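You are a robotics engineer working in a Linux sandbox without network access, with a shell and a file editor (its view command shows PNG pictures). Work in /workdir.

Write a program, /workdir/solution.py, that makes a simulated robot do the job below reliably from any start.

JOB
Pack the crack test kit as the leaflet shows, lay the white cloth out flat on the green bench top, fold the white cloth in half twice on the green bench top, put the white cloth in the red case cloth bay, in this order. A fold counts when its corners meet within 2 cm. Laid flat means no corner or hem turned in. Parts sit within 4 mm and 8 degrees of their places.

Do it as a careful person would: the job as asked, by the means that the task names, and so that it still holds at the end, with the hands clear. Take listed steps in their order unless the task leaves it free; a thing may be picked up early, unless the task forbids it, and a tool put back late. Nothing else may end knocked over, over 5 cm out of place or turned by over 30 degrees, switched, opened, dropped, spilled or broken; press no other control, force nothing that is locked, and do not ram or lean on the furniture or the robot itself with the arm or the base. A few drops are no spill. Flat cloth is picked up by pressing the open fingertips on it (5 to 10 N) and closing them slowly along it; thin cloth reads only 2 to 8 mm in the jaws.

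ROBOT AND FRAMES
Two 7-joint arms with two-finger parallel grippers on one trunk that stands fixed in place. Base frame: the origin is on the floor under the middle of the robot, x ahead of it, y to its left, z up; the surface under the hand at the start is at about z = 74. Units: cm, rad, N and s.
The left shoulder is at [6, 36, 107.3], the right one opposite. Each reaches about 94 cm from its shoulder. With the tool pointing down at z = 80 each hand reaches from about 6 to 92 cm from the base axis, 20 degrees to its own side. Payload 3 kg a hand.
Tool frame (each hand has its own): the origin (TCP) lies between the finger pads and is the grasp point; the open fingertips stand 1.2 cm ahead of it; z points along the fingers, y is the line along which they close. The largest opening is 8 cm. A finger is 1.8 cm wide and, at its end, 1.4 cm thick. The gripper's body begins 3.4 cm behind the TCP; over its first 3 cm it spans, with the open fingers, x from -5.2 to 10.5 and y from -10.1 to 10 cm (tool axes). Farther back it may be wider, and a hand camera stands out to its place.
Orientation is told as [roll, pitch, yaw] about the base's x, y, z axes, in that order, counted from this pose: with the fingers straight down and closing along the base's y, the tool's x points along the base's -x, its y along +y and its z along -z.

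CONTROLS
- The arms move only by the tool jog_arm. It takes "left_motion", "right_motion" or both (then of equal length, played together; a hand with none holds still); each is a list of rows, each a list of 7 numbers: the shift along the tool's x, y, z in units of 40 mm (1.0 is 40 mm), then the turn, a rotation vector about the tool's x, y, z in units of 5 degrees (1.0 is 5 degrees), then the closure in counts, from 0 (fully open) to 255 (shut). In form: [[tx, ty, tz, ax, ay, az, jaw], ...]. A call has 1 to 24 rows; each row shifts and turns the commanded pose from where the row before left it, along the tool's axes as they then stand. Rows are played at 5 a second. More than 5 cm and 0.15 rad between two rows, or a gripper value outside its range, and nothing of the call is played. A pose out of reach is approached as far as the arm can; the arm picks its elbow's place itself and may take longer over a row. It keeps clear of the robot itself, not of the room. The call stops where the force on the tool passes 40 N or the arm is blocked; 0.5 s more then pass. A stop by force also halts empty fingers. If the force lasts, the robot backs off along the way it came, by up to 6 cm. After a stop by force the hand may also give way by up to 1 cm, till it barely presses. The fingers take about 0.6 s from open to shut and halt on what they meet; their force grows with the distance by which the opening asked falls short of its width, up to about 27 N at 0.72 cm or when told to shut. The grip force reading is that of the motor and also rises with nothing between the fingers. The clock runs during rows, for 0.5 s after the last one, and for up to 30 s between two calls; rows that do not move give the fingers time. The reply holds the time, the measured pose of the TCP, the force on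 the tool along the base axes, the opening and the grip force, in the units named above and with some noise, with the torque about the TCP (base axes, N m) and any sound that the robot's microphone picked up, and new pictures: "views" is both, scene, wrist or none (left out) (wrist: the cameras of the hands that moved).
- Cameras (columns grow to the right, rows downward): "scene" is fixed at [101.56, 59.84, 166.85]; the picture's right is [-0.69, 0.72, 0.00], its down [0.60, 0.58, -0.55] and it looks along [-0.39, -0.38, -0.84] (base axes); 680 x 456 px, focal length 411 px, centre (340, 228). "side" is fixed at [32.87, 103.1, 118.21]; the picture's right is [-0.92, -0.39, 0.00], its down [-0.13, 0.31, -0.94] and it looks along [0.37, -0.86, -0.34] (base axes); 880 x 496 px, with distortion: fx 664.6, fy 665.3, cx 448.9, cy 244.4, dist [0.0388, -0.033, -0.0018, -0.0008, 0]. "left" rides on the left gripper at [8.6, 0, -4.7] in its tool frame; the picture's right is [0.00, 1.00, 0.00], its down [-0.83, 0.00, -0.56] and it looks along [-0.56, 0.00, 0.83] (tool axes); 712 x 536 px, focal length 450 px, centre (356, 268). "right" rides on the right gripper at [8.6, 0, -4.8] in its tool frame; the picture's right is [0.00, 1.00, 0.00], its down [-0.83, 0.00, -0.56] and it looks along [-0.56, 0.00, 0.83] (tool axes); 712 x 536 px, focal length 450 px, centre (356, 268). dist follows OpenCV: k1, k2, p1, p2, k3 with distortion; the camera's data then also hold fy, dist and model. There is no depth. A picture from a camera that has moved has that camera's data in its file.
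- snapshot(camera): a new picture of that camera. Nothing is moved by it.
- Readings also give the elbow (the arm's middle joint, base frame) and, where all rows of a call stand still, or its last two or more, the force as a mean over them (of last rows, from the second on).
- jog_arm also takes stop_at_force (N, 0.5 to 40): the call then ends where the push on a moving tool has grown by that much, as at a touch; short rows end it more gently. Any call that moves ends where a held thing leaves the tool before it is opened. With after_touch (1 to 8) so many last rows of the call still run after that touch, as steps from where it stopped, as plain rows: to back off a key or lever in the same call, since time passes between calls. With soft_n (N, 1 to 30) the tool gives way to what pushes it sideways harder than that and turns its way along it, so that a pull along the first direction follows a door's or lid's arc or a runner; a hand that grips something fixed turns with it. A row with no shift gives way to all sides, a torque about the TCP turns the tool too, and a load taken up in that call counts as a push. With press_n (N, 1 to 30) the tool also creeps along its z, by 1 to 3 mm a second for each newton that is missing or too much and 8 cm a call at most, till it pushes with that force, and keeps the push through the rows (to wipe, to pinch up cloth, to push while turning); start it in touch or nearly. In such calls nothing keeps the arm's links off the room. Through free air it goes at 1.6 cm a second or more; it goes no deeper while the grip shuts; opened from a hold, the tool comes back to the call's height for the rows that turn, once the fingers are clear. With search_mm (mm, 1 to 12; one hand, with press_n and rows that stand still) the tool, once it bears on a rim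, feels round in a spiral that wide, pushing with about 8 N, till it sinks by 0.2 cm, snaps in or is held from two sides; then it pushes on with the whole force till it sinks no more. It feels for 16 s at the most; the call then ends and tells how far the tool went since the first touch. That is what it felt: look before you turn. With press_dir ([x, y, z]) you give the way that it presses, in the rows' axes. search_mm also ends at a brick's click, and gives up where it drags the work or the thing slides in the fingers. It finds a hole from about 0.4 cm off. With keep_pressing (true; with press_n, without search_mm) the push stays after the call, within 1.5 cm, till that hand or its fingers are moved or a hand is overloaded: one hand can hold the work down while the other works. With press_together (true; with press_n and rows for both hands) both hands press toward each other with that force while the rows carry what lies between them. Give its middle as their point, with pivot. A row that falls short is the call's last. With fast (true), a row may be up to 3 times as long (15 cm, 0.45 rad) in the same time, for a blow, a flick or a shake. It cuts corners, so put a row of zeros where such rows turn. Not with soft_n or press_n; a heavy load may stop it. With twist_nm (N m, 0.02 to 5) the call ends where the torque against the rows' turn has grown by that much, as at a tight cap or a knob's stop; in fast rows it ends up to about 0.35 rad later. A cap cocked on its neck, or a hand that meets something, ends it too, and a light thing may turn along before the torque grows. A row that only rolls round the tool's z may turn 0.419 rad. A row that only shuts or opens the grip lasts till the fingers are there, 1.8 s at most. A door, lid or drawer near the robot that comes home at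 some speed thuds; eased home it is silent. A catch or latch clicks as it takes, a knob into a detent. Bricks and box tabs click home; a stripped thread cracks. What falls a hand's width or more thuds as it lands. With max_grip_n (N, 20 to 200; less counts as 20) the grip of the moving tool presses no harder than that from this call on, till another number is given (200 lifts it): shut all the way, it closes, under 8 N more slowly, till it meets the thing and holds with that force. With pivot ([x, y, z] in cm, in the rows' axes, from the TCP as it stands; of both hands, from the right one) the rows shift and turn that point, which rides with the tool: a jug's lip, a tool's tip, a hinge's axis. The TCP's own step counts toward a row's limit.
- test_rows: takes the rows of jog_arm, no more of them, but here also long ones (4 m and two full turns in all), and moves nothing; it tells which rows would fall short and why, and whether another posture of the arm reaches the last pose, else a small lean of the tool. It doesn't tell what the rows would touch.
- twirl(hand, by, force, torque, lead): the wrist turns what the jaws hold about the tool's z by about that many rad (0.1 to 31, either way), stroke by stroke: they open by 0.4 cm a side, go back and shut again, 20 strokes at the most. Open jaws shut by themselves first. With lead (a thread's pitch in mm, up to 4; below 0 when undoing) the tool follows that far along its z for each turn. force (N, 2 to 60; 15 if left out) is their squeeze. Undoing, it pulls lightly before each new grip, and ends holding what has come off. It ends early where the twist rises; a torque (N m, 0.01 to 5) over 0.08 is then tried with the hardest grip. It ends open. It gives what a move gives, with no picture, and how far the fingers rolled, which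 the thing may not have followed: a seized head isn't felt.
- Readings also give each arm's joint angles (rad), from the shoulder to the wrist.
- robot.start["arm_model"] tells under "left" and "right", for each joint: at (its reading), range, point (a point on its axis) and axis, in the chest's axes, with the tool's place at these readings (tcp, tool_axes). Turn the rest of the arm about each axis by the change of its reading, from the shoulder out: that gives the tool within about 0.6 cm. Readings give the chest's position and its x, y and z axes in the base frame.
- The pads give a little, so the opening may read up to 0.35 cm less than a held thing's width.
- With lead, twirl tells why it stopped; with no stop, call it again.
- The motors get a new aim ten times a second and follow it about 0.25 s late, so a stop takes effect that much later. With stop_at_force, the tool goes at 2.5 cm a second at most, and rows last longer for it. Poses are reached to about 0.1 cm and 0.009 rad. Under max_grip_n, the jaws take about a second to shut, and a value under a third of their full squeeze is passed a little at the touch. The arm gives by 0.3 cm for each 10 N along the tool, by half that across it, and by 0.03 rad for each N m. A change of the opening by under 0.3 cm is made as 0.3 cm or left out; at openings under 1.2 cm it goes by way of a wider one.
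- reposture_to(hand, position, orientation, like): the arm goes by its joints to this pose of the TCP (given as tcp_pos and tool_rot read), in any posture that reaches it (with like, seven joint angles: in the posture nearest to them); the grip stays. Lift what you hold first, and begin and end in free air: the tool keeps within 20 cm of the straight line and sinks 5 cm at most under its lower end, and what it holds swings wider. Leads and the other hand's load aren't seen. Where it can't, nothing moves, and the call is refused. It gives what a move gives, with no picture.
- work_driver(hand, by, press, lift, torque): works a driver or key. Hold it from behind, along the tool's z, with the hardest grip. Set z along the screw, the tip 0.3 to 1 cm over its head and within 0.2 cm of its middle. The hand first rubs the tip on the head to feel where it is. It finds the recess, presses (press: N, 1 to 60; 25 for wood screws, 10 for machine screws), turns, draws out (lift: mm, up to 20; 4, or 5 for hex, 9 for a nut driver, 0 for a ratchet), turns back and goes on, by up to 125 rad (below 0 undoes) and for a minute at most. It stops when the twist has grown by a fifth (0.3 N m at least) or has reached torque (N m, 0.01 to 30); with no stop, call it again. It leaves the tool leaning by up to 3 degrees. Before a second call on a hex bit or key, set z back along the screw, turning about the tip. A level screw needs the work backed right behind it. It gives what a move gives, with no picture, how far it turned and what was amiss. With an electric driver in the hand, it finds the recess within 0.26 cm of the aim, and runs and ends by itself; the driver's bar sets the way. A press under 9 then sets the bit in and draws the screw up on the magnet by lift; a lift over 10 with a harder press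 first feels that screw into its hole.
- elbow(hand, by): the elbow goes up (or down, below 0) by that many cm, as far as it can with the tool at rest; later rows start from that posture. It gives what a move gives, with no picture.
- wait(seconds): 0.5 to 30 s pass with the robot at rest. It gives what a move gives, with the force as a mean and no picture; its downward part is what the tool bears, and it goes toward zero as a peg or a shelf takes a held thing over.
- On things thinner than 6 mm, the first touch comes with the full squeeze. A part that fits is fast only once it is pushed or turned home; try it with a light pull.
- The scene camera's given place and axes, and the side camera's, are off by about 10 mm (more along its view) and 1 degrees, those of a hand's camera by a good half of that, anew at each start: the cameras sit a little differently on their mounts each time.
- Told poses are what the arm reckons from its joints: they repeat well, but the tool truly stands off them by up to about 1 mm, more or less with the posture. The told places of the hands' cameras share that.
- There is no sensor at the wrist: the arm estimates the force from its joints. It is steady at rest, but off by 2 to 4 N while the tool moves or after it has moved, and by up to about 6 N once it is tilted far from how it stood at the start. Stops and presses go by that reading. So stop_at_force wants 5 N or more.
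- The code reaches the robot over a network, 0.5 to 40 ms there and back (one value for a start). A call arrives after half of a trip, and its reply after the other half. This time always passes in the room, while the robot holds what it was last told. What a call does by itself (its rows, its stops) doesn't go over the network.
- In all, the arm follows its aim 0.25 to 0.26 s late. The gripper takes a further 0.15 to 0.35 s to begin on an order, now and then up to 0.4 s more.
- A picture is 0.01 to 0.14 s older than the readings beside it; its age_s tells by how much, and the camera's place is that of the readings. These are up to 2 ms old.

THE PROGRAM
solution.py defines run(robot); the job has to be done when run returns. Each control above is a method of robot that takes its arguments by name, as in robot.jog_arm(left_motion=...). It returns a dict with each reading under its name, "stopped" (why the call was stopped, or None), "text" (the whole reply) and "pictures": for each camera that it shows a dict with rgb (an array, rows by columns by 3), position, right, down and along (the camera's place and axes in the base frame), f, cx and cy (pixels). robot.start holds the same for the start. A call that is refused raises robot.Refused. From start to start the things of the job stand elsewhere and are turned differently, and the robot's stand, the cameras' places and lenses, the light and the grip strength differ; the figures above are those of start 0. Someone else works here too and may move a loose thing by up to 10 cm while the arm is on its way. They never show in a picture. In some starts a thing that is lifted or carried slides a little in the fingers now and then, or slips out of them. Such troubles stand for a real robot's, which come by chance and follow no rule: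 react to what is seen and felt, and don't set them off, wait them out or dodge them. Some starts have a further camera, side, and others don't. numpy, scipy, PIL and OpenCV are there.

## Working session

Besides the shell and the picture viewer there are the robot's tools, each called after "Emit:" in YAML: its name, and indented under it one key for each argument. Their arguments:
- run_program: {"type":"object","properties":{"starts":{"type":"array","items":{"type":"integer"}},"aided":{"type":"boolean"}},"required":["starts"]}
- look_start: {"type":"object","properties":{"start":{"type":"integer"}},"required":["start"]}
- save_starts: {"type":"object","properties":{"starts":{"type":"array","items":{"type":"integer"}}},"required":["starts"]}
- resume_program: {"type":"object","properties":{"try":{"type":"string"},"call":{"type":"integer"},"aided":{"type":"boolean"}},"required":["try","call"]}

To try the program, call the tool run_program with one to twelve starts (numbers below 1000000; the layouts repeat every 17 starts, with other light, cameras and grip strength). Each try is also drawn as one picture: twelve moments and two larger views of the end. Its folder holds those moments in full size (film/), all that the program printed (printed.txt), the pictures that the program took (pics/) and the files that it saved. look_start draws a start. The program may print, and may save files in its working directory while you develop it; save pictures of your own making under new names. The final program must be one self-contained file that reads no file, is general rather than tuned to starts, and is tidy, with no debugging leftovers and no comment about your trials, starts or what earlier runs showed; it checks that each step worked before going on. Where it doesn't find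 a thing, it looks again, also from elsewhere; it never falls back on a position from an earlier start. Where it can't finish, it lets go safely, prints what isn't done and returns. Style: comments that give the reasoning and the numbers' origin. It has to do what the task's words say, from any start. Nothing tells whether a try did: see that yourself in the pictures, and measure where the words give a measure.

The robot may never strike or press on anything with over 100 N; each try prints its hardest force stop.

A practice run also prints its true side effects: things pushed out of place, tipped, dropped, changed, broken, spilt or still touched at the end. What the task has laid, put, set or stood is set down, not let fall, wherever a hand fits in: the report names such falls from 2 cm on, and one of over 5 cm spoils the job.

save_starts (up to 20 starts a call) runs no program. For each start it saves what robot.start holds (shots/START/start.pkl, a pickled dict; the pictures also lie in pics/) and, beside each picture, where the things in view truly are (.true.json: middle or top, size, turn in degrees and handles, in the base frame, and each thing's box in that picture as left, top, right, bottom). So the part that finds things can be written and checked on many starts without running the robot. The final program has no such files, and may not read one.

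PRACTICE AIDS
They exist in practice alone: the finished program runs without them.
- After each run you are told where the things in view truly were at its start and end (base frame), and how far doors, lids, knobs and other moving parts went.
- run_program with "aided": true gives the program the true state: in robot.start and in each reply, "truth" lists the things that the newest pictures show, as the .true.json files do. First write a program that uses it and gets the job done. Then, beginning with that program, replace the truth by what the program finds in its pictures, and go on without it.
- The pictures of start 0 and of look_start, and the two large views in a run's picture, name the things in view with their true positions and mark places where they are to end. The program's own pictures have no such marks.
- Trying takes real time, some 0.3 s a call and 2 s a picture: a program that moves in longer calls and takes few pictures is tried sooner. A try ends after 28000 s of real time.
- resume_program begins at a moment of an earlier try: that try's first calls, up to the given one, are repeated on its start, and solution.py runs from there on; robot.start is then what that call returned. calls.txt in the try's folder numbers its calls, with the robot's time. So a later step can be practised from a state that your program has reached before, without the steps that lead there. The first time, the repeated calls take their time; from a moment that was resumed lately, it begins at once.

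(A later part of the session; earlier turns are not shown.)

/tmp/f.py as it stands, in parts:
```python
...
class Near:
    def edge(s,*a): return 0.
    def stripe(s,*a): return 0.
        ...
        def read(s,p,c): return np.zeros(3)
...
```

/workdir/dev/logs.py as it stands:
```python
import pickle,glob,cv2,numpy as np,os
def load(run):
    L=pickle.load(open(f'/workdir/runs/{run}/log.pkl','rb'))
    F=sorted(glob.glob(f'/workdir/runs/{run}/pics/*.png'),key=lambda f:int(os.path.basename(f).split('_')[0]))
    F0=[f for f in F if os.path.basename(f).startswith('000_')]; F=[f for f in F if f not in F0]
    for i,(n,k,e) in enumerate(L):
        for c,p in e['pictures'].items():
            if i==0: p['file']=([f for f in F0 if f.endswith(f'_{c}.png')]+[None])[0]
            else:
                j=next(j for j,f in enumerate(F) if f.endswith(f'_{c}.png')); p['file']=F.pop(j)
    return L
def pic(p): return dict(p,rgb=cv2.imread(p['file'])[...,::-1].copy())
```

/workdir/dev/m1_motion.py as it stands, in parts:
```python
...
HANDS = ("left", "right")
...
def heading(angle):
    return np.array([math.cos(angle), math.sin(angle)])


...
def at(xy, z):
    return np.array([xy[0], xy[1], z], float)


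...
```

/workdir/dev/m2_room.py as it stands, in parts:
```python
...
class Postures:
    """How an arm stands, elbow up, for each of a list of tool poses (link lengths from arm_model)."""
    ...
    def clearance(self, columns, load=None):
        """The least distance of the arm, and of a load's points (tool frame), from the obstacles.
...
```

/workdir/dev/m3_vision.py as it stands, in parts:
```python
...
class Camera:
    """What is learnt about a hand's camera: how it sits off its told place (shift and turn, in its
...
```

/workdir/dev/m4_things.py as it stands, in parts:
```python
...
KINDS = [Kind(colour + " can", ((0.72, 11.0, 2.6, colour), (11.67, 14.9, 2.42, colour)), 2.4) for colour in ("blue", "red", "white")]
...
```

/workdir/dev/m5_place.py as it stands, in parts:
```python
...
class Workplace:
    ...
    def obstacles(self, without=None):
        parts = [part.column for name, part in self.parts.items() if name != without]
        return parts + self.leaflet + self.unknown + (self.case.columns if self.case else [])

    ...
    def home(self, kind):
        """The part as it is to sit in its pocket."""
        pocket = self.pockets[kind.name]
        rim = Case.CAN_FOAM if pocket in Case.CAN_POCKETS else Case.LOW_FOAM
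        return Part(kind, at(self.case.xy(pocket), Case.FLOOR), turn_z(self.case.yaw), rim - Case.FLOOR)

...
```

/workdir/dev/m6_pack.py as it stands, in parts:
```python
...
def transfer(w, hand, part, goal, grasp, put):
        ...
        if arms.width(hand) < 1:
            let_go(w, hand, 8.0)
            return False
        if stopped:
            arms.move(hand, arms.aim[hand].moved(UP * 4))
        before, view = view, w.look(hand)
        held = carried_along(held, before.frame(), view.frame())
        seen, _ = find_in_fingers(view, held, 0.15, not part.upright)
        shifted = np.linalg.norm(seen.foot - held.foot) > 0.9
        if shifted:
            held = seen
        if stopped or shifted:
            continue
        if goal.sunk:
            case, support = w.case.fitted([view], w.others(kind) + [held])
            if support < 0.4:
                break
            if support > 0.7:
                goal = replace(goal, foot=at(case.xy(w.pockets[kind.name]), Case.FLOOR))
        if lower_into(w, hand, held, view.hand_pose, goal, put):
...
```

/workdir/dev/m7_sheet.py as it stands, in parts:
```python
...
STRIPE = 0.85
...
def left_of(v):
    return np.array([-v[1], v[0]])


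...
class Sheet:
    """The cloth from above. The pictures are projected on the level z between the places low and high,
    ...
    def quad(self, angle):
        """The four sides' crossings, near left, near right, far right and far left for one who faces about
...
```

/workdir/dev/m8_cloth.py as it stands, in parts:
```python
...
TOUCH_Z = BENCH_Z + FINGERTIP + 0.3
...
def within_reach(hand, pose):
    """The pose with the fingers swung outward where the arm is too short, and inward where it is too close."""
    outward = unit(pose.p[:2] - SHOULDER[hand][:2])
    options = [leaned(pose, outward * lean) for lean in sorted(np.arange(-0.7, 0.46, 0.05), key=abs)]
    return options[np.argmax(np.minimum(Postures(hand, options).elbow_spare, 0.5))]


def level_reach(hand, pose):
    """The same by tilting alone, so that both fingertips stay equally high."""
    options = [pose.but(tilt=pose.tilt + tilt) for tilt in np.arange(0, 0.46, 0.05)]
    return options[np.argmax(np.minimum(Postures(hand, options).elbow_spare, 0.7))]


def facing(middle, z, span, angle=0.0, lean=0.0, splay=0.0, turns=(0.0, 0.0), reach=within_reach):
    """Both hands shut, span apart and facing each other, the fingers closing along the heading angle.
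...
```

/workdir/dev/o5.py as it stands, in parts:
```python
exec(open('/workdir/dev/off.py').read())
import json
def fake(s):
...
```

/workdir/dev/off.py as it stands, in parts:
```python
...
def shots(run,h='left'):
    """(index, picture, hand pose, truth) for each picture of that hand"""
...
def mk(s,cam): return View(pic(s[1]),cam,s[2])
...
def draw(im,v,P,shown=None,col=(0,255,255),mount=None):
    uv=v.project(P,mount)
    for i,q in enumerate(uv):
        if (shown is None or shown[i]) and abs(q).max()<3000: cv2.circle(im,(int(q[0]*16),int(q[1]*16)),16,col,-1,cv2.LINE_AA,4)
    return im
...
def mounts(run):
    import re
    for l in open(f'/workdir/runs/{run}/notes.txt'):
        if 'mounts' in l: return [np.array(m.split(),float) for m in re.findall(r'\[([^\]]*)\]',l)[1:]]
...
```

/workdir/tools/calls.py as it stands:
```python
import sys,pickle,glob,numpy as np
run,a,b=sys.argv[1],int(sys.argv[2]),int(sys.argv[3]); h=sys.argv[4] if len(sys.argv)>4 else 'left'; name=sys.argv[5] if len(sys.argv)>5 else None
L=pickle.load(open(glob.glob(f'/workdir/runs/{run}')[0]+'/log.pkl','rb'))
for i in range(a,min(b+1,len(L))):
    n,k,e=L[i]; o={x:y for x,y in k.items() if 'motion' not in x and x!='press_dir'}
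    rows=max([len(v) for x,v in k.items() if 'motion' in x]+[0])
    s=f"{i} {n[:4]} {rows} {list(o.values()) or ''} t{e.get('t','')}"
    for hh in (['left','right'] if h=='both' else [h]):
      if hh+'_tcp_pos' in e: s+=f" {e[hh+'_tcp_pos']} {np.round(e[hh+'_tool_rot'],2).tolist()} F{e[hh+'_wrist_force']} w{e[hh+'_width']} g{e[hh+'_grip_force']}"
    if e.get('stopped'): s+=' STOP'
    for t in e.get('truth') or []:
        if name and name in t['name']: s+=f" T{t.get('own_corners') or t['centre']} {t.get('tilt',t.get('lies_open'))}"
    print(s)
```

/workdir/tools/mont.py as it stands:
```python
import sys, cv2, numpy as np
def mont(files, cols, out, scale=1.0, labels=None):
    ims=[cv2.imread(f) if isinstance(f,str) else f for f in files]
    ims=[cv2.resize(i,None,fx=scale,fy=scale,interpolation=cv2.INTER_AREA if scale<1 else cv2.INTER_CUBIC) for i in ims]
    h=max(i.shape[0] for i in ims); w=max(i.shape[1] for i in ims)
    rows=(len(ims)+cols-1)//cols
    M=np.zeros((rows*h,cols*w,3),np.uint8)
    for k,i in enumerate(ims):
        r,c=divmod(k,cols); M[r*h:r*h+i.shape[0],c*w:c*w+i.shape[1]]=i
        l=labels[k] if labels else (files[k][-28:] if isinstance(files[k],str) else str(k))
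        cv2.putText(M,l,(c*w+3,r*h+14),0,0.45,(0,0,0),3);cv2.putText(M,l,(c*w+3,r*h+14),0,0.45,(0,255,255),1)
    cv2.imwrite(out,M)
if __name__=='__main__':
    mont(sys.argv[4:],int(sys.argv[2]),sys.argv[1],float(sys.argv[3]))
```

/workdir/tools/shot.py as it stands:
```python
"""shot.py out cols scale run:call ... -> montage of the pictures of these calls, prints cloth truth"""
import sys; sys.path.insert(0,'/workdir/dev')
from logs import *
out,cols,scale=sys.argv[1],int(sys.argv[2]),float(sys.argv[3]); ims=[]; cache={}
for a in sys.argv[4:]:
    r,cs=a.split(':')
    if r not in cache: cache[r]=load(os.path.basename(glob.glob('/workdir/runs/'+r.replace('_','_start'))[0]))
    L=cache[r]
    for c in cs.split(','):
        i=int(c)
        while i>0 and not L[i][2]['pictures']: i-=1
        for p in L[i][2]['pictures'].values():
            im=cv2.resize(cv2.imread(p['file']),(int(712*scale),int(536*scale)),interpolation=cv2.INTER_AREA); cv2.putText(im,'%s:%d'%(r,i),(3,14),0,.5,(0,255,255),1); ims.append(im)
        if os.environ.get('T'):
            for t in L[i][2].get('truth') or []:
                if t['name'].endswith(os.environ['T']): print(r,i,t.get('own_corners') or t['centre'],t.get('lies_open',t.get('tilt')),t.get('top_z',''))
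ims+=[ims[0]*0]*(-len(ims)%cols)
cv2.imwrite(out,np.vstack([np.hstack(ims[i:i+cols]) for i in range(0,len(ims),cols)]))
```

```bash
cd /workdir; sed -i 's/        shifted = np.linalg.norm(seen.foot/        slipped = np.linalg.norm(seen.foot/; s/        if shifted:/        if slipped:/; s/if stopped or shifted:/if stopped or slipped:/' dev/m6_pack.py
cat > /tmp/g.py <<'EOF'
__name__='x'
exec(open('/workdir/dev/o5.py').read())
for n in (8,11,16):
    w,T=fake(n); e,cy=w.near_edge,w.case.middle[1]
    for k in KINDS: w.parts[k.name]=w.home(k)
    for turn in (0,math.pi/4):
      s=''
      for y in range(-43,-56,-2):
        P=[facing(np.array([e + x, cy+y]), TOUCH_Z, 35, turns=(turn,0), reach=level_reach)["left"] for x in (25, 31, 38)]
        Q=Postures('left',P); s+=' | %d cl %.1f sp %.1f t %.2f'%(y,Q.clearance(w.obstacles()).min(),Q.elbow_spare.min(),P[-1].tilt)
      print(n,round(turn,1),s)
EOF
python /tmp/g.py
```

```text
8 0  | -43 cl -3.1 sp 0.4 t 0.45 | -45 cl -2.6 sp -0.1 t 0.45 | -47 cl -2.2 sp -0.6 t 0.45 | -49 cl -1.2 sp -1.1 t 0.45 | -51 cl 0.3 sp -1.8 t 0.45 | -53 cl 0.9 sp -2.4 t 0.45 | -55 cl 0.9 sp -3.1 t 0.45
8 0.8  | -43 cl -2.0 sp 1.0 t 0.15 | -45 cl -1.8 sp 1.1 t 0.20 | -47 cl -1.2 sp 1.1 t 0.25 | -49 cl -1.1 sp 1.1 t 0.30 | -51 cl 0.3 sp 0.9 t 0.35 | -53 cl 1.2 sp 0.7 t 0.40 | -55 cl 0.9 sp 0.4 t 0.45
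11 0  | -43 cl -4.4 sp 0.1 t 0.45 | -45 cl -4.7 sp -0.7 t 0.45 | -47 cl -4.6 sp -1.6 t 0.45 | -49 cl -3.1 sp -2.6 t 0.45 | -51 cl -1.3 sp -3.5 t 0.45 | -53 cl 0.5 sp -4.6 t 0.45 | -55 cl 0.9 sp -5.6 t 0.45
11 0.8  | -43 cl -1.4 sp 1.0 t 0.25 | -45 cl -1.8 sp 0.7 t 0.30 | -47 cl -2.2 sp 0.9 t 0.40 | -49 cl -1.1 sp 0.4 t 0.45 | -51 cl 0.4 sp -0.6 t 0.45 | -53 cl 0.9 sp -1.7 t 0.45 | -55 cl 0.9 sp -2.9 t 0.45
16 0  | -43 cl 1.4 sp 1.4 t 0.00 | -45 cl 1.1 sp 0.9 t 0.05 | -47 cl 1.4 sp 0.8 t 0.15 | -49 cl 0.5 sp 0.9 t 0.30 | -51 cl 0.6 sp 0.9 t 0.45 | -53 cl 0.9 sp 0.1 t 0.45 | -55 cl 0.9 sp -0.7 t 0.45
16 0.8  | -43 cl 1.5 sp 1.4 t 0.00 | -45 cl 2.6 sp 1.4 t 0.05 | -47 cl 2.9 sp 1.4 t 0.10 | -49 cl 3.4 sp 1.3 t 0.15 | -51 cl 3.9 sp 1.2 t 0.20 | -53 cl 3.3 sp 1.0 t 0.25 | -55 cl 2.7 sp 0.7 t 0.30
```

```bash
cd /workdir; python - <<'EOF'
s=open('dev/m8_cloth.py').read()
s=s.replace('''    """The same by tilting alone, so that both fingertips stay equally high."""''','''    """The same by tilting as far as that will do, so that both fingertips stay equally high."""''')
s=s.replace("    return options[np.argmax(np.minimum(Postures(hand, options).elbow_spare, 0.7))]","    return within_reach(hand, options[np.argmax(np.minimum(Postures(hand, options).elbow_spare, 0.7))])")
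open('dev/m8_cloth.py','w').write(s)
EOF
ls runs | grep -E '^04[7-9]|^05'; grep -h -E "CLOTH flat|CLOTH strip" runs/047_*/notes.txt | cut -c1-170
```

```text
047_start34
047_start35
047_start37
047_start38
047_start39
047_start42
047_start44
047_start45
047_start46
047_start48
047_start49
047_start50
048_start2
049_start2
050_start2
051_start2
052_start2
053_start2
[198 395s] CLOTH flat 0.97 [[42.4, 8.4, 74.1], [45.4, -28.8, 74.1], [81.5, -25.8, 74.1], [79.4, 10.3, 74.1]] 0.97 75.30
[219 459s] CLOTH strip 1.7/1.2 [[42.2, -3.1, 74.1], [65.4, -32.4, 74.5], [66.3, -33.2, 74.1], [41.9, -4.8, 74.1]] 0.53 75.90
[172 318s] CLOTH flat 0.99 [[37.9, -0.4, 74.1], [38.8, -37.5, 74.1], [75.5, -36.2, 74.1], [74.7, 0.3, 74.1]] 0.99 75.00
[191 366s] CLOTH strip 0.2/0.4 [[37.5, -13.2, 74.2], [60.5, -42.5, 74.4], [60.9, -42.6, 74.1], [37.5, -13.4, 74.1]] 0.51 76.00
[162 299s] CLOTH flat 0.98 [[32.9, -5.5, 74.1], [33.7, -42.7, 74.1], [70.0, -41.8, 74.2], [69.8, -5.4, 74.2]] 0.98 75.10
[183 369s] CLOTH strip 0.9/0.7 [[31.8, -17.8, 74.1], [55.4, -47.1, 74.3], [56.1, -47.3, 74.1], [32.3, -18.5, 74.1]] 0.51 76.70
[279 540s] CLOTH flat 0.99 [[37.1, -16.8, 74.1], [63.0, -43.7, 75.2], [90.2, -19.8, 74.1], [64.5, 7.8, 74.2]] 0.99 75.20
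[301 611s] CLOTH strip 3.3/0.3 [[35.0, -11.0, 74.1], [61.3, -37.8, 74.7], [61.1, -37.6, 74.1], [37.1, -8.4, 74.1]] 0.52 75.50
[193 355s] CLOTH flat 0.98 [[37.3, 7.8, 74.2], [38.1, -29.2, 74.1], [75.3, -28.2, 74.6], [73.0, 9.1, 74.2]] 0.98 75.10
[216 422s] CLOTH strip 3.7/1.1 [[36.4, -5.6, 74.2], [61.6, -33.9, 74.2], [60.9, -33.0, 74.1], [38.5, -2.5, 74.1]] 0.51 75.60
[163 302s] CLOTH flat 0.99 [[48.1, 6.0, 74.1], [47.6, -31.0, 74.1], [84.4, -31.6, 74.1], [85.1, 5.4, 74.1]] 0.99 75.10
[184 362s] CLOTH strip 2.7/1.1 [[46.8, -6.4, 74.1], [72.7, -33.4, 74.2], [71.9, -32.6, 74.1], [47.8, -3.9, 74.1]] 0.51 75.50
[287 561s] CLOTH flat 0.99 [[35.5, -0.4, 74.1], [38.0, -37.3, 74.1], [74.6, -36.2, 75.0], [72.6, -0.1, 75.1]] 0.99 75.10
[188 350s] CLOTH flat 0.97 [[42.5, -7.0, 74.1], [44.5, -44.2, 74.1], [81.1, -41.7, 74.1], [79.4, -5.1, 74.1]] 0.97 75.60
[207 398s] CLOTH strip 1.0/1.3 [[41.5, -17.4, 74.1], [64.5, -47.3, 74.1], [65.8, -47.4, 74.1], [42.1, -18.2, 74.1]] 0.51 76.30
[169 309s] CLOTH flat 0.99 [[28.1, 9.9, 74.1], [28.9, -27.2, 74.1], [65.7, -26.2, 74.1], [64.5, 10.8, 74.4]] 0.99 75.00
[188 361s] CLOTH strip 1.0/0.3 [[27.3, -5.1, 74.3], [52.1, -33.3, 74.3], [51.8, -33.2, 74.1], [28.0, -4.4, 74.1]] 0.50 77.20
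```

```bash
cd /workdir; cat > /tmp/h.py <<'EOF'
__name__='x'
exec(open('/workdir/dev/off.py').read())
import re
for n in (34,35,37,39,42,45,48):
    run='047_start%d'%n
    txt=open(f'/workdir/runs/{run}/notes.txt').read()
    m=re.search(r'\[(\d+) \d+s\] CLOTH flat \S+ (\[\[.*?\]\])',txt)
    if not m: continue
    i0=int(m[1]); C=np.array(eval(m[2]))[:,:2]
    cams={h:Camera() for h in HANDS}
    for h,mm in zip(HANDS,mounts(run)): cams[h].mount=mm
    S={h:shots(run,h) for h in HANDS}
    for h in HANDS: mk(S[h][2],cams[h])
    ov=[s for s in S['right'] if s[0]<=i0][-1]
    e=C[:,0].min()-8
    sheet=Sheet([mk(ov,cams['right'])],C.min(0)-(3,3),C.max(0)+(3,3),74.3)
    corners,angle=sheet.quad(0.); near_left, near_right, far_right, far_left = corners
    ahead, inward = heading(angle), -left_of(heading(angle))
    spots = {"left": (near_left + far_left) / 2 + 1.6 * inward, "right": (near_right + far_right) / 2 - 1.6 * inward}
    near, far = (sheet.read(sheet.blue, np.linspace(a, b, 40)[4:-4] + way * STRIPE / 2 * ahead).mean() for a, b, way in ((near_left, near_right, 1), (far_left, far_right, -1)))
    out='%d near %.2f far %.2f'%(n,near,far)
    for h,side,t in zip(HANDS,(1,-1),((C[0]+C[3])/2,(C[1]+C[2])/2)):
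        s=[s for s in S[h] if s[0]>i0][0]; v=mk(s,cams[h]); xy=spots[h]
        cu=Sheet([v],xy-7,xy+7,74.2)
        err=cu.stripe(xy+.4*side*inward,ahead)+math.copysign(STRIPE/2,far-near)
        out+=' | %s z%.0f outline err %.2f stripe err %.2f edge %.2f true %.2f'%(h,s[2].p[2],(xy-t)@ahead,(xy+err*ahead-t)@ahead,cu.edge(xy,-side*inward),(t-xy)@(-side*inward))
    print(out)
EOF
python /tmp/h.py
```

```text
34 near 0.08 far -0.12 | left z88 outline err -0.12 stripe err -0.50 edge 1.50 true 1.51 | right z88 outline err -0.34 stripe err 0.44 edge 2.25 true 1.66
35 near 0.09 far -0.12 | left z88 outline err 0.43 stripe err -0.35 edge 1.55 true 1.28 | right z88 outline err 0.22 stripe err 0.44 edge 2.35 true 1.74
37 near 0.09 far -0.12 | left z88 outline err 0.52 stripe err -0.40 edge 1.80 true 1.49 | right z88 outline err 0.33 stripe err 0.16 edge 1.95 true 1.45
39 near 0.06 far -0.12 | left z88 outline err 0.97 stripe err -0.51 edge 1.65 true 2.31 | right z88 outline err 0.04 stripe err 0.62 edge 2.15 true 1.20
42 near 0.07 far -0.12 | left z88 outline err 0.26 stripe err -0.41 edge 1.80 true 1.49 | right z88 outline err -0.12 stripe err -0.09 edge 2.30 true 1.71
45 near 0.09 far -0.11 | left z88 outline err -0.55 stripe err -0.47 edge 1.75 true 1.94 | right z88 outline err -0.29 stripe err 0.18 edge 2.15 true 1.37
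48 near 0.06 far -0.13 | left z88 outline err 0.54 stripe err -0.13 edge 1.65 true 1.83 | right z88 outline err -0.14 stripe err 0.74 edge 2.25 true 1.56
```

```bash
cd /workdir; cat >> /tmp/h.py <<'EOF'
    if n in (35,42):
        ims=[]
        for h,side,t in zip(HANDS,(1,-1),((C[0]+C[3])/2,(C[1]+C[2])/2)):
            s=[s for s in S[h] if s[0]>i0][0]; v=mk(s,cams[h])
            im=draw(bgr(v),v,np.array([at(C[0]+(C[3]-C[0])*a+(C[1]-C[0])*b*(1-a)+(C[2]-C[3])*b*a,74.1) for a in (.25,.5,.75) for b in np.linspace(0,1,60)]),col=(0,0,255)); ims.append(im)
        v=mk(ov,cams['right']); ims.append(draw(bgr(v),v,np.array([at(C[0]+(C[3]-C[0])*a+(C[1]-C[0])*b*(1-a)+(C[2]-C[3])*b*a,74.1) for a in (0,.25,.5,.75,1) for b in np.linspace(0,1,60)]),col=(0,0,255)))
        cv2.imwrite('/workdir/view/s%d.png'%n,np.hstack(ims))
EOF
python /tmp/h.py >/dev/null
```

```text
(no output)
```

View /workdir/view/s35.png

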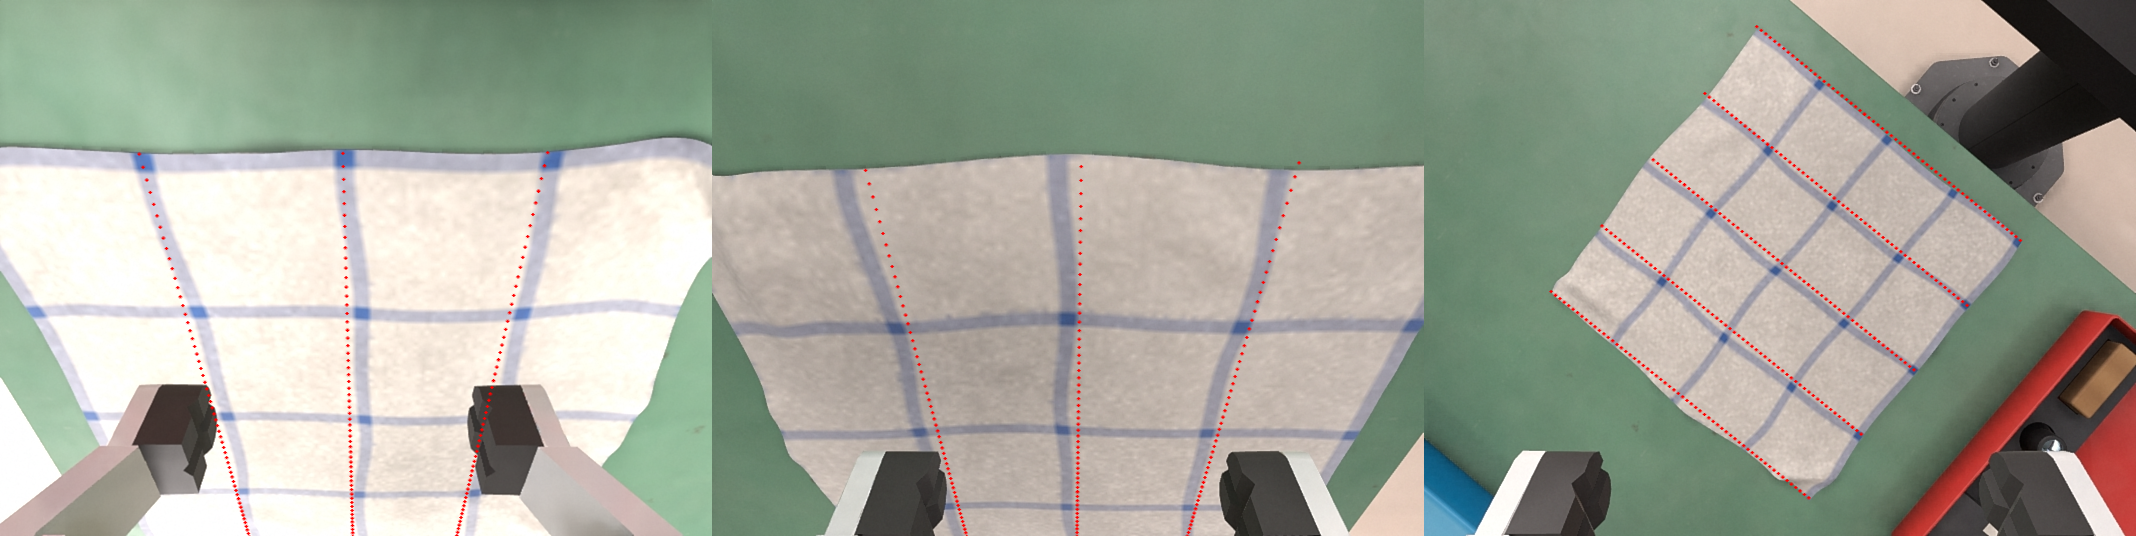

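```bash
cd /workdir; for n in 46 48 50; do echo == $n; grep -n "" runs/047_start$n/notes.txt | awk '/plan_lift|CLOTH/{exit} {print}' | tail -n +1 | awk '/magnifier.*P\[/{f=1} f' | cut -c1-210 | tail -32; done
```

```text
== 46
== 48
== 50
```

```bash
cd /workdir; for n in 46 48 50; do echo == $n; awk '/plan_lift|CLOTH/{exit} {print}' runs/047_start$n/notes.txt | cut -c1-190 | tail -24; done
```

```text
== 46
[138 262s] is_there  -> True
[138 262s] find_again  -> None
[138 262s] plan_transfer  -> (0.40 P[55.2, 5.7, 76.3] y0.25 t0.00 r0.00 g4.1 P[49.7, 23.7, 77.8] y-0.00 t0.00 r0.00 g3.3)
[145 271s] find_in_fingers (brush[55.19, 5.72, 76.98]y0.24 0.10 False) -> (brush[55.27, 5.68, 76.93]y0.25 0.48)
[145 271s] take  -> (brush[55.27, 5.68, 76.93]y0.25 -)
[147 274s] find_in_fingers (brush[49.55, 23.59, 79.36]y-0.00 0.15 False) -> (brush[50.85, 23.58, 76.08]y-0.01 0.68)
[149 276s] find_in_fingers (brush[49.57, 23.66, 79.39]y-0.00 0.15 False) -> (brush[49.58, 23.66, 79.37]y-0.00 0.61)
[149 276s] Case.fitted  -> (case[60.35, 35.03] 0.000 1.00)
[154 284s] lower_into  -> True
[157 286s] is_there  -> False
[157 286s] transfer  -> False
[161 291s] is_there  -> True
[161 291s] find_again  -> None
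[165 297s] Case.fitted  -> (case[60.47, 35.04] -0.002 1.00)
[165 297s] is_there  -> True
[165 297s] is_there  -> True
[165 297s] is_there  -> True
[165 297s] is_there  -> True
[165 297s] is_there  -> True
[165 297s] is_there  -> False
[169 304s] is_there  -> True
[169 304s] find_again  -> None
[172 311s] Sheet.misfit  -> (16.92 4.08 4.25)
[172 311s] is_flat  -> False
== 48
[119 209s] take  -> (magnifier[31.25, 6.56, 77.14] -)
[121 213s] find_in_fingers (magnifier[43.56, 23.74, 79.36] 0.15 False) -> (magnifier[43.67, 23.64, 79.18] 0.66)
[121 213s] Case.fitted  -> (case[45.65, 35.0] -0.004 1.00)
[123 218s] STOP stopped in row 10 (left hand): the force on the tool changed by as much as was asked; the commanded pose now lies on the row's line, as far along as the tool got
[123 218s] lower_into  -> True
[126 220s] is_there  -> True
[126 220s] transfer  -> True
[128 223s] plan_transfer  -> (2.32 P[38.5, 2.6, 76.4] y-1.73 t-0.30 r0.00 g4.1 P[34.8, 23.7, 78.0] y-0.00 t-0.30 r0.00 g3.3)
[135 232s] find_in_fingers (brush[38.4, 2.8, 77.03]y1.40 0.10 False) -> (brush[38.36, 2.68, 76.63]y1.40 0.76)
[135 232s] take  -> (brush[38.36, 2.68, 76.63]y1.40 -)
[137 236s] find_in_fingers (brush[34.82, 23.66, 79.47]y3.14 0.15 False) -> (brush[34.81, 23.66, 79.76]y3.14 0.70)
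[137 236s] Case.fitted  -> (case[45.63, 35.06] -0.003 0.75)
[139 241s] lower_into  -> True
[142 243s] is_there  -> True
[142 243s] transfer  -> True
[146 248s] Case.fitted  -> (case[45.59, 35.05] -0.004 1.00)
[146 248s] is_there  -> True
[146 248s] is_there  -> True
[146 248s] is_there  -> True
[146 248s] is_there  -> True
[146 248s] is_there  -> True
[146 248s] is_there  -> True
[149 255s] Sheet.misfit  -> (16.65 3.75 4.10)
[149 255s] is_flat  -> False
== 50
[148 229s] STOP stopped in row 4 (left hand): the held thing left the tool; the commanded pose is now the measured one
[150 231s] transfer  -> False
[155 240s] is_there  -> False
[159 247s] is_there  -> False
[165 256s] search_part  -> (brush[76.36, 7.46, 74.0]y2.70 0.55)
[171 265s] search_part  -> (brush[76.13, 7.79, 74.0]y2.74 0.50)
[171 265s] search_part  -> (brush[75.45, 5.24, 75.26]y-0.44 up[0.43, 0.9, 0.0] 0.63)
[171 265s] find_again  -> None
[171 265s] plan_transfer  -> None
[171 265s] plan_transfer  -> None
[171 265s] Traceback (most recent call last):
  File "solution.py", line 1715, in run
    try: go(LOG)
         ~~^^^^^
  File "solution.py", line 1730, in run
    pack(w); LOG.line += 'packed %d' % LOG.t
    ~~~~^^^
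  File "solution.py", line 1156, in pack
    pack_part(w, kind)
    ~~~~~~~~~^^^^^^^^^
  File "solution.py", line 1134, in pack_part
    raise Unfinished(f"no hand can get at the {kind.name}")
<run_path>.Unfinished: no hand can get at the brush
```

```bash
cd /workdir; python tools/calls.py 047_start46 122 157 left brush | cut -c1-200; echo; python tools/calls.py 047_start48 129 146 left brush| cut -c1-200; echo;  python tools/calls.py 047_start50 138 150 left brush| cut -c1-200; python tools/shot.py view/a.png 4 0.7 047_46:145,147,149,157,159,161 047_48:135,137,142,144 047_50:146,153
```

```text
122 snap 0 ['left'] t T[55.2, 5.8, 76.0] 0
123 jog_ 11  t240.8 [55.29, 1.2, 101.23] [0.0, 0.59, -1.5] F[0.4, 0.2, 1.5] w7.94 g0.1 T[55.2, 5.8, 76.0] 0
124 snap 0 ['left'] t T[55.2, 5.8, 76.0] 0
125 jog_ 15  t245.1 [55.03, 5.7, 82.23] [0.0, 0.0, 0.24] F[0.2, 0.1, 1.6] w7.94 g0.0 T[55.2, 5.8, 76.0] 0
126 snap 0 ['left'] t T[55.2, 5.8, 76.0] 0
127 jog_ 5 [8] t248.2 [55.0, 5.67, 76.21] [0.0, -0.0, 0.24] F[0.3, 1.4, 1.0] w4.16 g0.1 T[55.2, 5.8, 76.0] 0
128 snap 0 ['left'] t T[55.2, 5.8, 76.0] 0
129 jog_ 1  t249.6 [55.0, 5.67, 76.23] [0.0, -0.0, 0.24] F[0.5, 1.3, 0.9] w2.54 g39.3 T[55.2, 5.7, 76.0] 0
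130 jog_ 3  t250.7 [54.97, 5.74, 79.21] [0.0, 0.0, 0.24] F[0.0, 0.8, 0.3] w2.54 g38.9 T[55.2, 5.8, 79.0] 0
131 snap 0 ['left'] t T[55.2, 5.8, 79.0] 0
132 jog_ 12 [6] t254.3 [55.03, 5.67, 76.24] [0.0, -0.0, 0.24] F[0.4, 0.9, 1.1] w2.54 g38.8 T[55.2, 5.7, 76.0] 0
133 jog_ 1  t255.4 [55.03, 5.67, 76.24] [0.0, -0.0, 0.25] F[0.4, 0.9, 0.7] w5.05 g0.0 T[55.2, 5.7, 76.0] 0
134 jog_ 3  t256.5 [54.97, 5.69, 82.15] [0.0, -0.0, 0.25] F[1.6, 1.2, 0.1] w5.05 g0.0 T[55.2, 5.7, 76.0] 0
135 jog_ 8  t258.7 [59.32, 4.35, 101.21] [-0.0, 0.59, -0.3] F[0.4, 0.8, -0.4] w7.94 g0.2 T[55.2, 5.7, 76.0] 0
136 snap 0 ['left'] t T[55.2, 5.7, 76.0] 0
137 jog_ 11  t261.6 [55.32, 1.17, 101.21] [-0.01, 0.6, -1.5] F[0.6, 0.6, 2.0] w7.94 g0.1 T[55.2, 5.7, 76.0] 0
138 snap 0 ['left'] t T[55.2, 5.7, 76.0] 0
139 jog_ 15  t265.8 [55.0, 5.62, 82.25] [-0.0, -0.0, 0.24] F[0.9, 0.1, 0.4] w7.94 g0.0 T[55.2, 5.7, 76.0] 0
140 snap 0 ['left'] t T[55.2, 5.7, 76.0] 0
141 jog_ 5 [8] t268.9 [55.0, 5.61, 76.21] [-0.0, -0.0, 0.24] F[0.5, 0.4, 1.0] w4.1 g0.1 T[55.2, 5.7, 76.0] 0
142 snap 0 ['left'] t T[55.2, 5.7, 76.0] 0
143 jog_ 1  t270.3 [55.01, 5.62, 76.22] [-0.0, -0.0, 0.24] F[0.6, 0.5, 1.1] w2.54 g39.0 T[55.2, 5.7, 76.0] 0
144 jog_ 3  t271.4 [55.02, 5.63, 79.2] [-0.0, -0.0, 0.24] F[1.6, 0.7, -0.1] w2.54 g39.3 T[55.2, 5.7, 79.0] 0
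145 snap 0 ['left'] t T[55.3, 5.7, 79.0] 0
146 jog_ 8  t274.2 [49.29, 23.62, 81.67] [0.0, -0.0, -0.01] F[0.8, -0.1, -0.6] w2.54 g39.0 T[49.5, 23.6, 81.4] 0
147 snap 0 ['left'] t T[49.5, 23.6, 81.4] 0
148 jog_ 4  t276.3 [47.99, 23.68, 84.97] [0.0, 0.0, -0.01] F[1.0, 1.2, -0.4] w2.54 g38.6 T[48.2, 23.7, 84.8] 0
149 snap 0 ['left'] t T[48.2, 23.7, 84.8] 0
150 jog_ 3 [6] t278.5 [47.83, 23.67, 82.38] [0.0, 0.0, -0.01] F[0.1, 0.3, 1.0] w2.54 g39.3 T[48.1, 23.6, 82.2] 0
151 jog_ 1  t279.2 [47.93, 23.59, 82.46] [0.0, 0.0, -0.01] F[0.4, 0.4, 0.7] w2.54 g39.1 T[48.2, 23.6, 82.3] 0
152 jog_ 1  t280.0 [48.0, 23.75, 82.45] [0.0, 0.0, -0.01] F[0.2, 0.0, 0.5] w2.54 g39.2 T[48.2, 23.7, 82.2] 0
153 jog_ 1  t280.7 [47.94, 23.61, 82.45] [0.0, 0.0, -0.01] F[0.2, 0.1, 0.2] w2.54 g39.0 T[48.2, 23.6, 82.2] 0
154 jog_ 12 [6] t283.6 [47.95, 23.66, 79.68] [0.0, 0.0, -0.01] F[1.0, -0.2, -0.2] w2.54 g39.1 T[48.2, 23.6, 79.5] 0
155 jog_ 1  t284.8 [47.94, 23.67, 79.67] [0.0, 0.0, -0.01] F[1.0, -0.1, 0.3] w3.35 g0.1 T[48.6, 23.7, 77.5] 19
156 jog_ 3  t285.9 [47.96, 23.63, 85.67] [0.0, -0.0, -0.01] F[0.3, 0.5, -0.1] w3.35 g0.1 T[48.6, 23.7, 77.5] 19
157 snap 0 ['left'] t T[48.6, 23.7, 77.5] 19

129 jog_ 10  t226.2 [38.42, 2.62, 82.5] [-0.0, 0.3, -1.74] F[-1.3, -0.4, 1.9] w8.0 g0.0 T[38.3, 2.7, 76.0] 0
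130 snap 0 ['left'] t T[38.3, 2.7, 76.0] 0
131 jog_ 5 [8] t229.3 [38.35, 2.75, 76.43] [-0.0, 0.3, -1.74] F[-1.1, -1.1, -0.3] w4.15 g0.1 T[38.3, 2.7, 76.0] 0
132 snap 0 ['left'] t T[38.3, 2.7, 76.0] 0
133 jog_ 1  t230.6 [38.36, 2.76, 76.44] [-0.0, 0.3, -1.74] F[-1.1, -1.1, -0.3] w2.57 g35.9 T[38.3, 2.7, 76.0] 0
134 jog_ 3  t231.7 [38.34, 2.81, 79.47] [-0.0, 0.3, -1.74] F[0.0, 1.1, -1.5] w2.57 g36.8 T[38.3, 2.8, 79.0] 0
135 snap 0 ['left'] t T[38.3, 2.8, 79.0] 0
136 jog_ 16  t236.2 [34.62, 23.69, 82.32] [0.0, 0.3, 0.0] F[-0.4, -2.3, 1.4] w2.57 g36.3 T[34.7, 23.7, 81.9] 0
137 snap 0 ['left'] t T[34.7, 23.7, 81.9] 0
138 jog_ 3 [6] t238.4 [34.55, 23.76, 79.86] [0.0, 0.3, 0.0] F[-1.0, -0.7, -0.1] w2.57 g36.3 T[34.6, 23.8, 79.4] 0
139 jog_ 8 [6] t240.6 [34.52, 23.77, 77.99] [0.0, 0.3, 0.0] F[-1.1, 0.0, -1.3] w2.57 g35.9 T[34.6, 23.8, 77.5] 0
140 jog_ 1  t241.7 [34.51, 23.77, 78.0] [0.0, 0.3, 0.01] F[-1.2, -0.2, -0.1] w3.35 g0.0 T[34.6, 23.8, 76.6] 0
141 jog_ 3  t242.8 [34.55, 23.81, 83.96] [0.0, 0.3, 0.01] F[-0.6, -0.6, -1.1] w3.35 g0.0 T[34.6, 23.8, 76.6] 0
142 snap 0 ['left'] t T[34.6, 23.8, 76.6] 0
143 jog_ 11  t245.9 [51.98, 33.14, 109.3] [0.0, 0.59, 0.0] F[-1.9, 0.7, -1.4] w7.97 g0.1 T[34.6, 23.8, 76.6] 0
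144 snap 0 ['left'] t T[34.6, 23.8, 76.6] 0
145 jog_ 9  t248.3 [49.9, 29.32, 109.36] [0.0, 0.59, -1.0] F[-0.2, 0.2, -0.7] w7.97 g0.1 T[34.6, 23.8, 76.6] 0
146 snap 0 ['left'] t T[34.6, 23.8, 76.6] 0

138 snap 0 ['left'] t T[73.1, 8.8, 76.0] 0
139 jog_ 12  t215.6 [71.67, 13.34, 111.25] [-0.0, 0.34, -1.3] F[0.1, 2.0, -0.1] w7.96 g0.0 T[73.1, 8.8, 76.0] 0
140 snap 0 ['left'] t T[73.1, 8.8, 76.0] 0
141 jog_ 21  t220.8 [72.96, 8.62, 82.34] [0.0, 0.0, 2.51] F[-0.1, 0.5, 2.4] w7.96 g0.2 T[73.1, 8.8, 76.0] 0
142 snap 0 ['left'] t T[73.1, 8.8, 76.0] 0
143 jog_ 5 [8] t223.9 [72.99, 8.63, 76.34] [0.0, 0.0, 2.51] F[-0.3, 1.1, 0.9] w4.13 g0.1 T[73.1, 8.8, 76.0] 0
144 snap 0 ['left'] t T[73.1, 8.8, 76.0] 0
145 jog_ 1  t225.2 [72.99, 8.64, 76.32] [0.0, 0.0, 2.51] F[-0.5, 0.9, 0.8] w2.54 g37.2 T[73.0, 8.6, 76.0] 0
146 jog_ 3  t226.4 [73.0, 8.64, 79.29] [0.0, 0.0, 2.51] F[-0.3, 0.5, 0.6] w2.54 g37.0 T[73.0, 8.6, 79.0] 0
147 snap 0 ['left'] t T[73.0, 8.6, 79.0] 0
148 jog_ 12  t228.6 [70.21, 9.83, 89.83] [0.0, -0.0, 2.59] F[-0.1, 2.1, 0.6] w0.0 g19.8 STOP T[76.4, 7.2, 75.3] 90
149 jog_ 1  t230.1 [70.21, 9.78, 89.83] [0.0, -0.0, 2.59] F[-0.2, 2.1, 0.6] w8.0 g0.0 T[76.4, 7.2, 75.3] 90
150 jog_ 3  t231.2 [70.19, 9.83, 95.85] [0.0, -0.0, 2.59] F[-0.7, 1.0, -0.4] w8.0 g0.0 T[76.4, 7.2, 75.3] 90
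```

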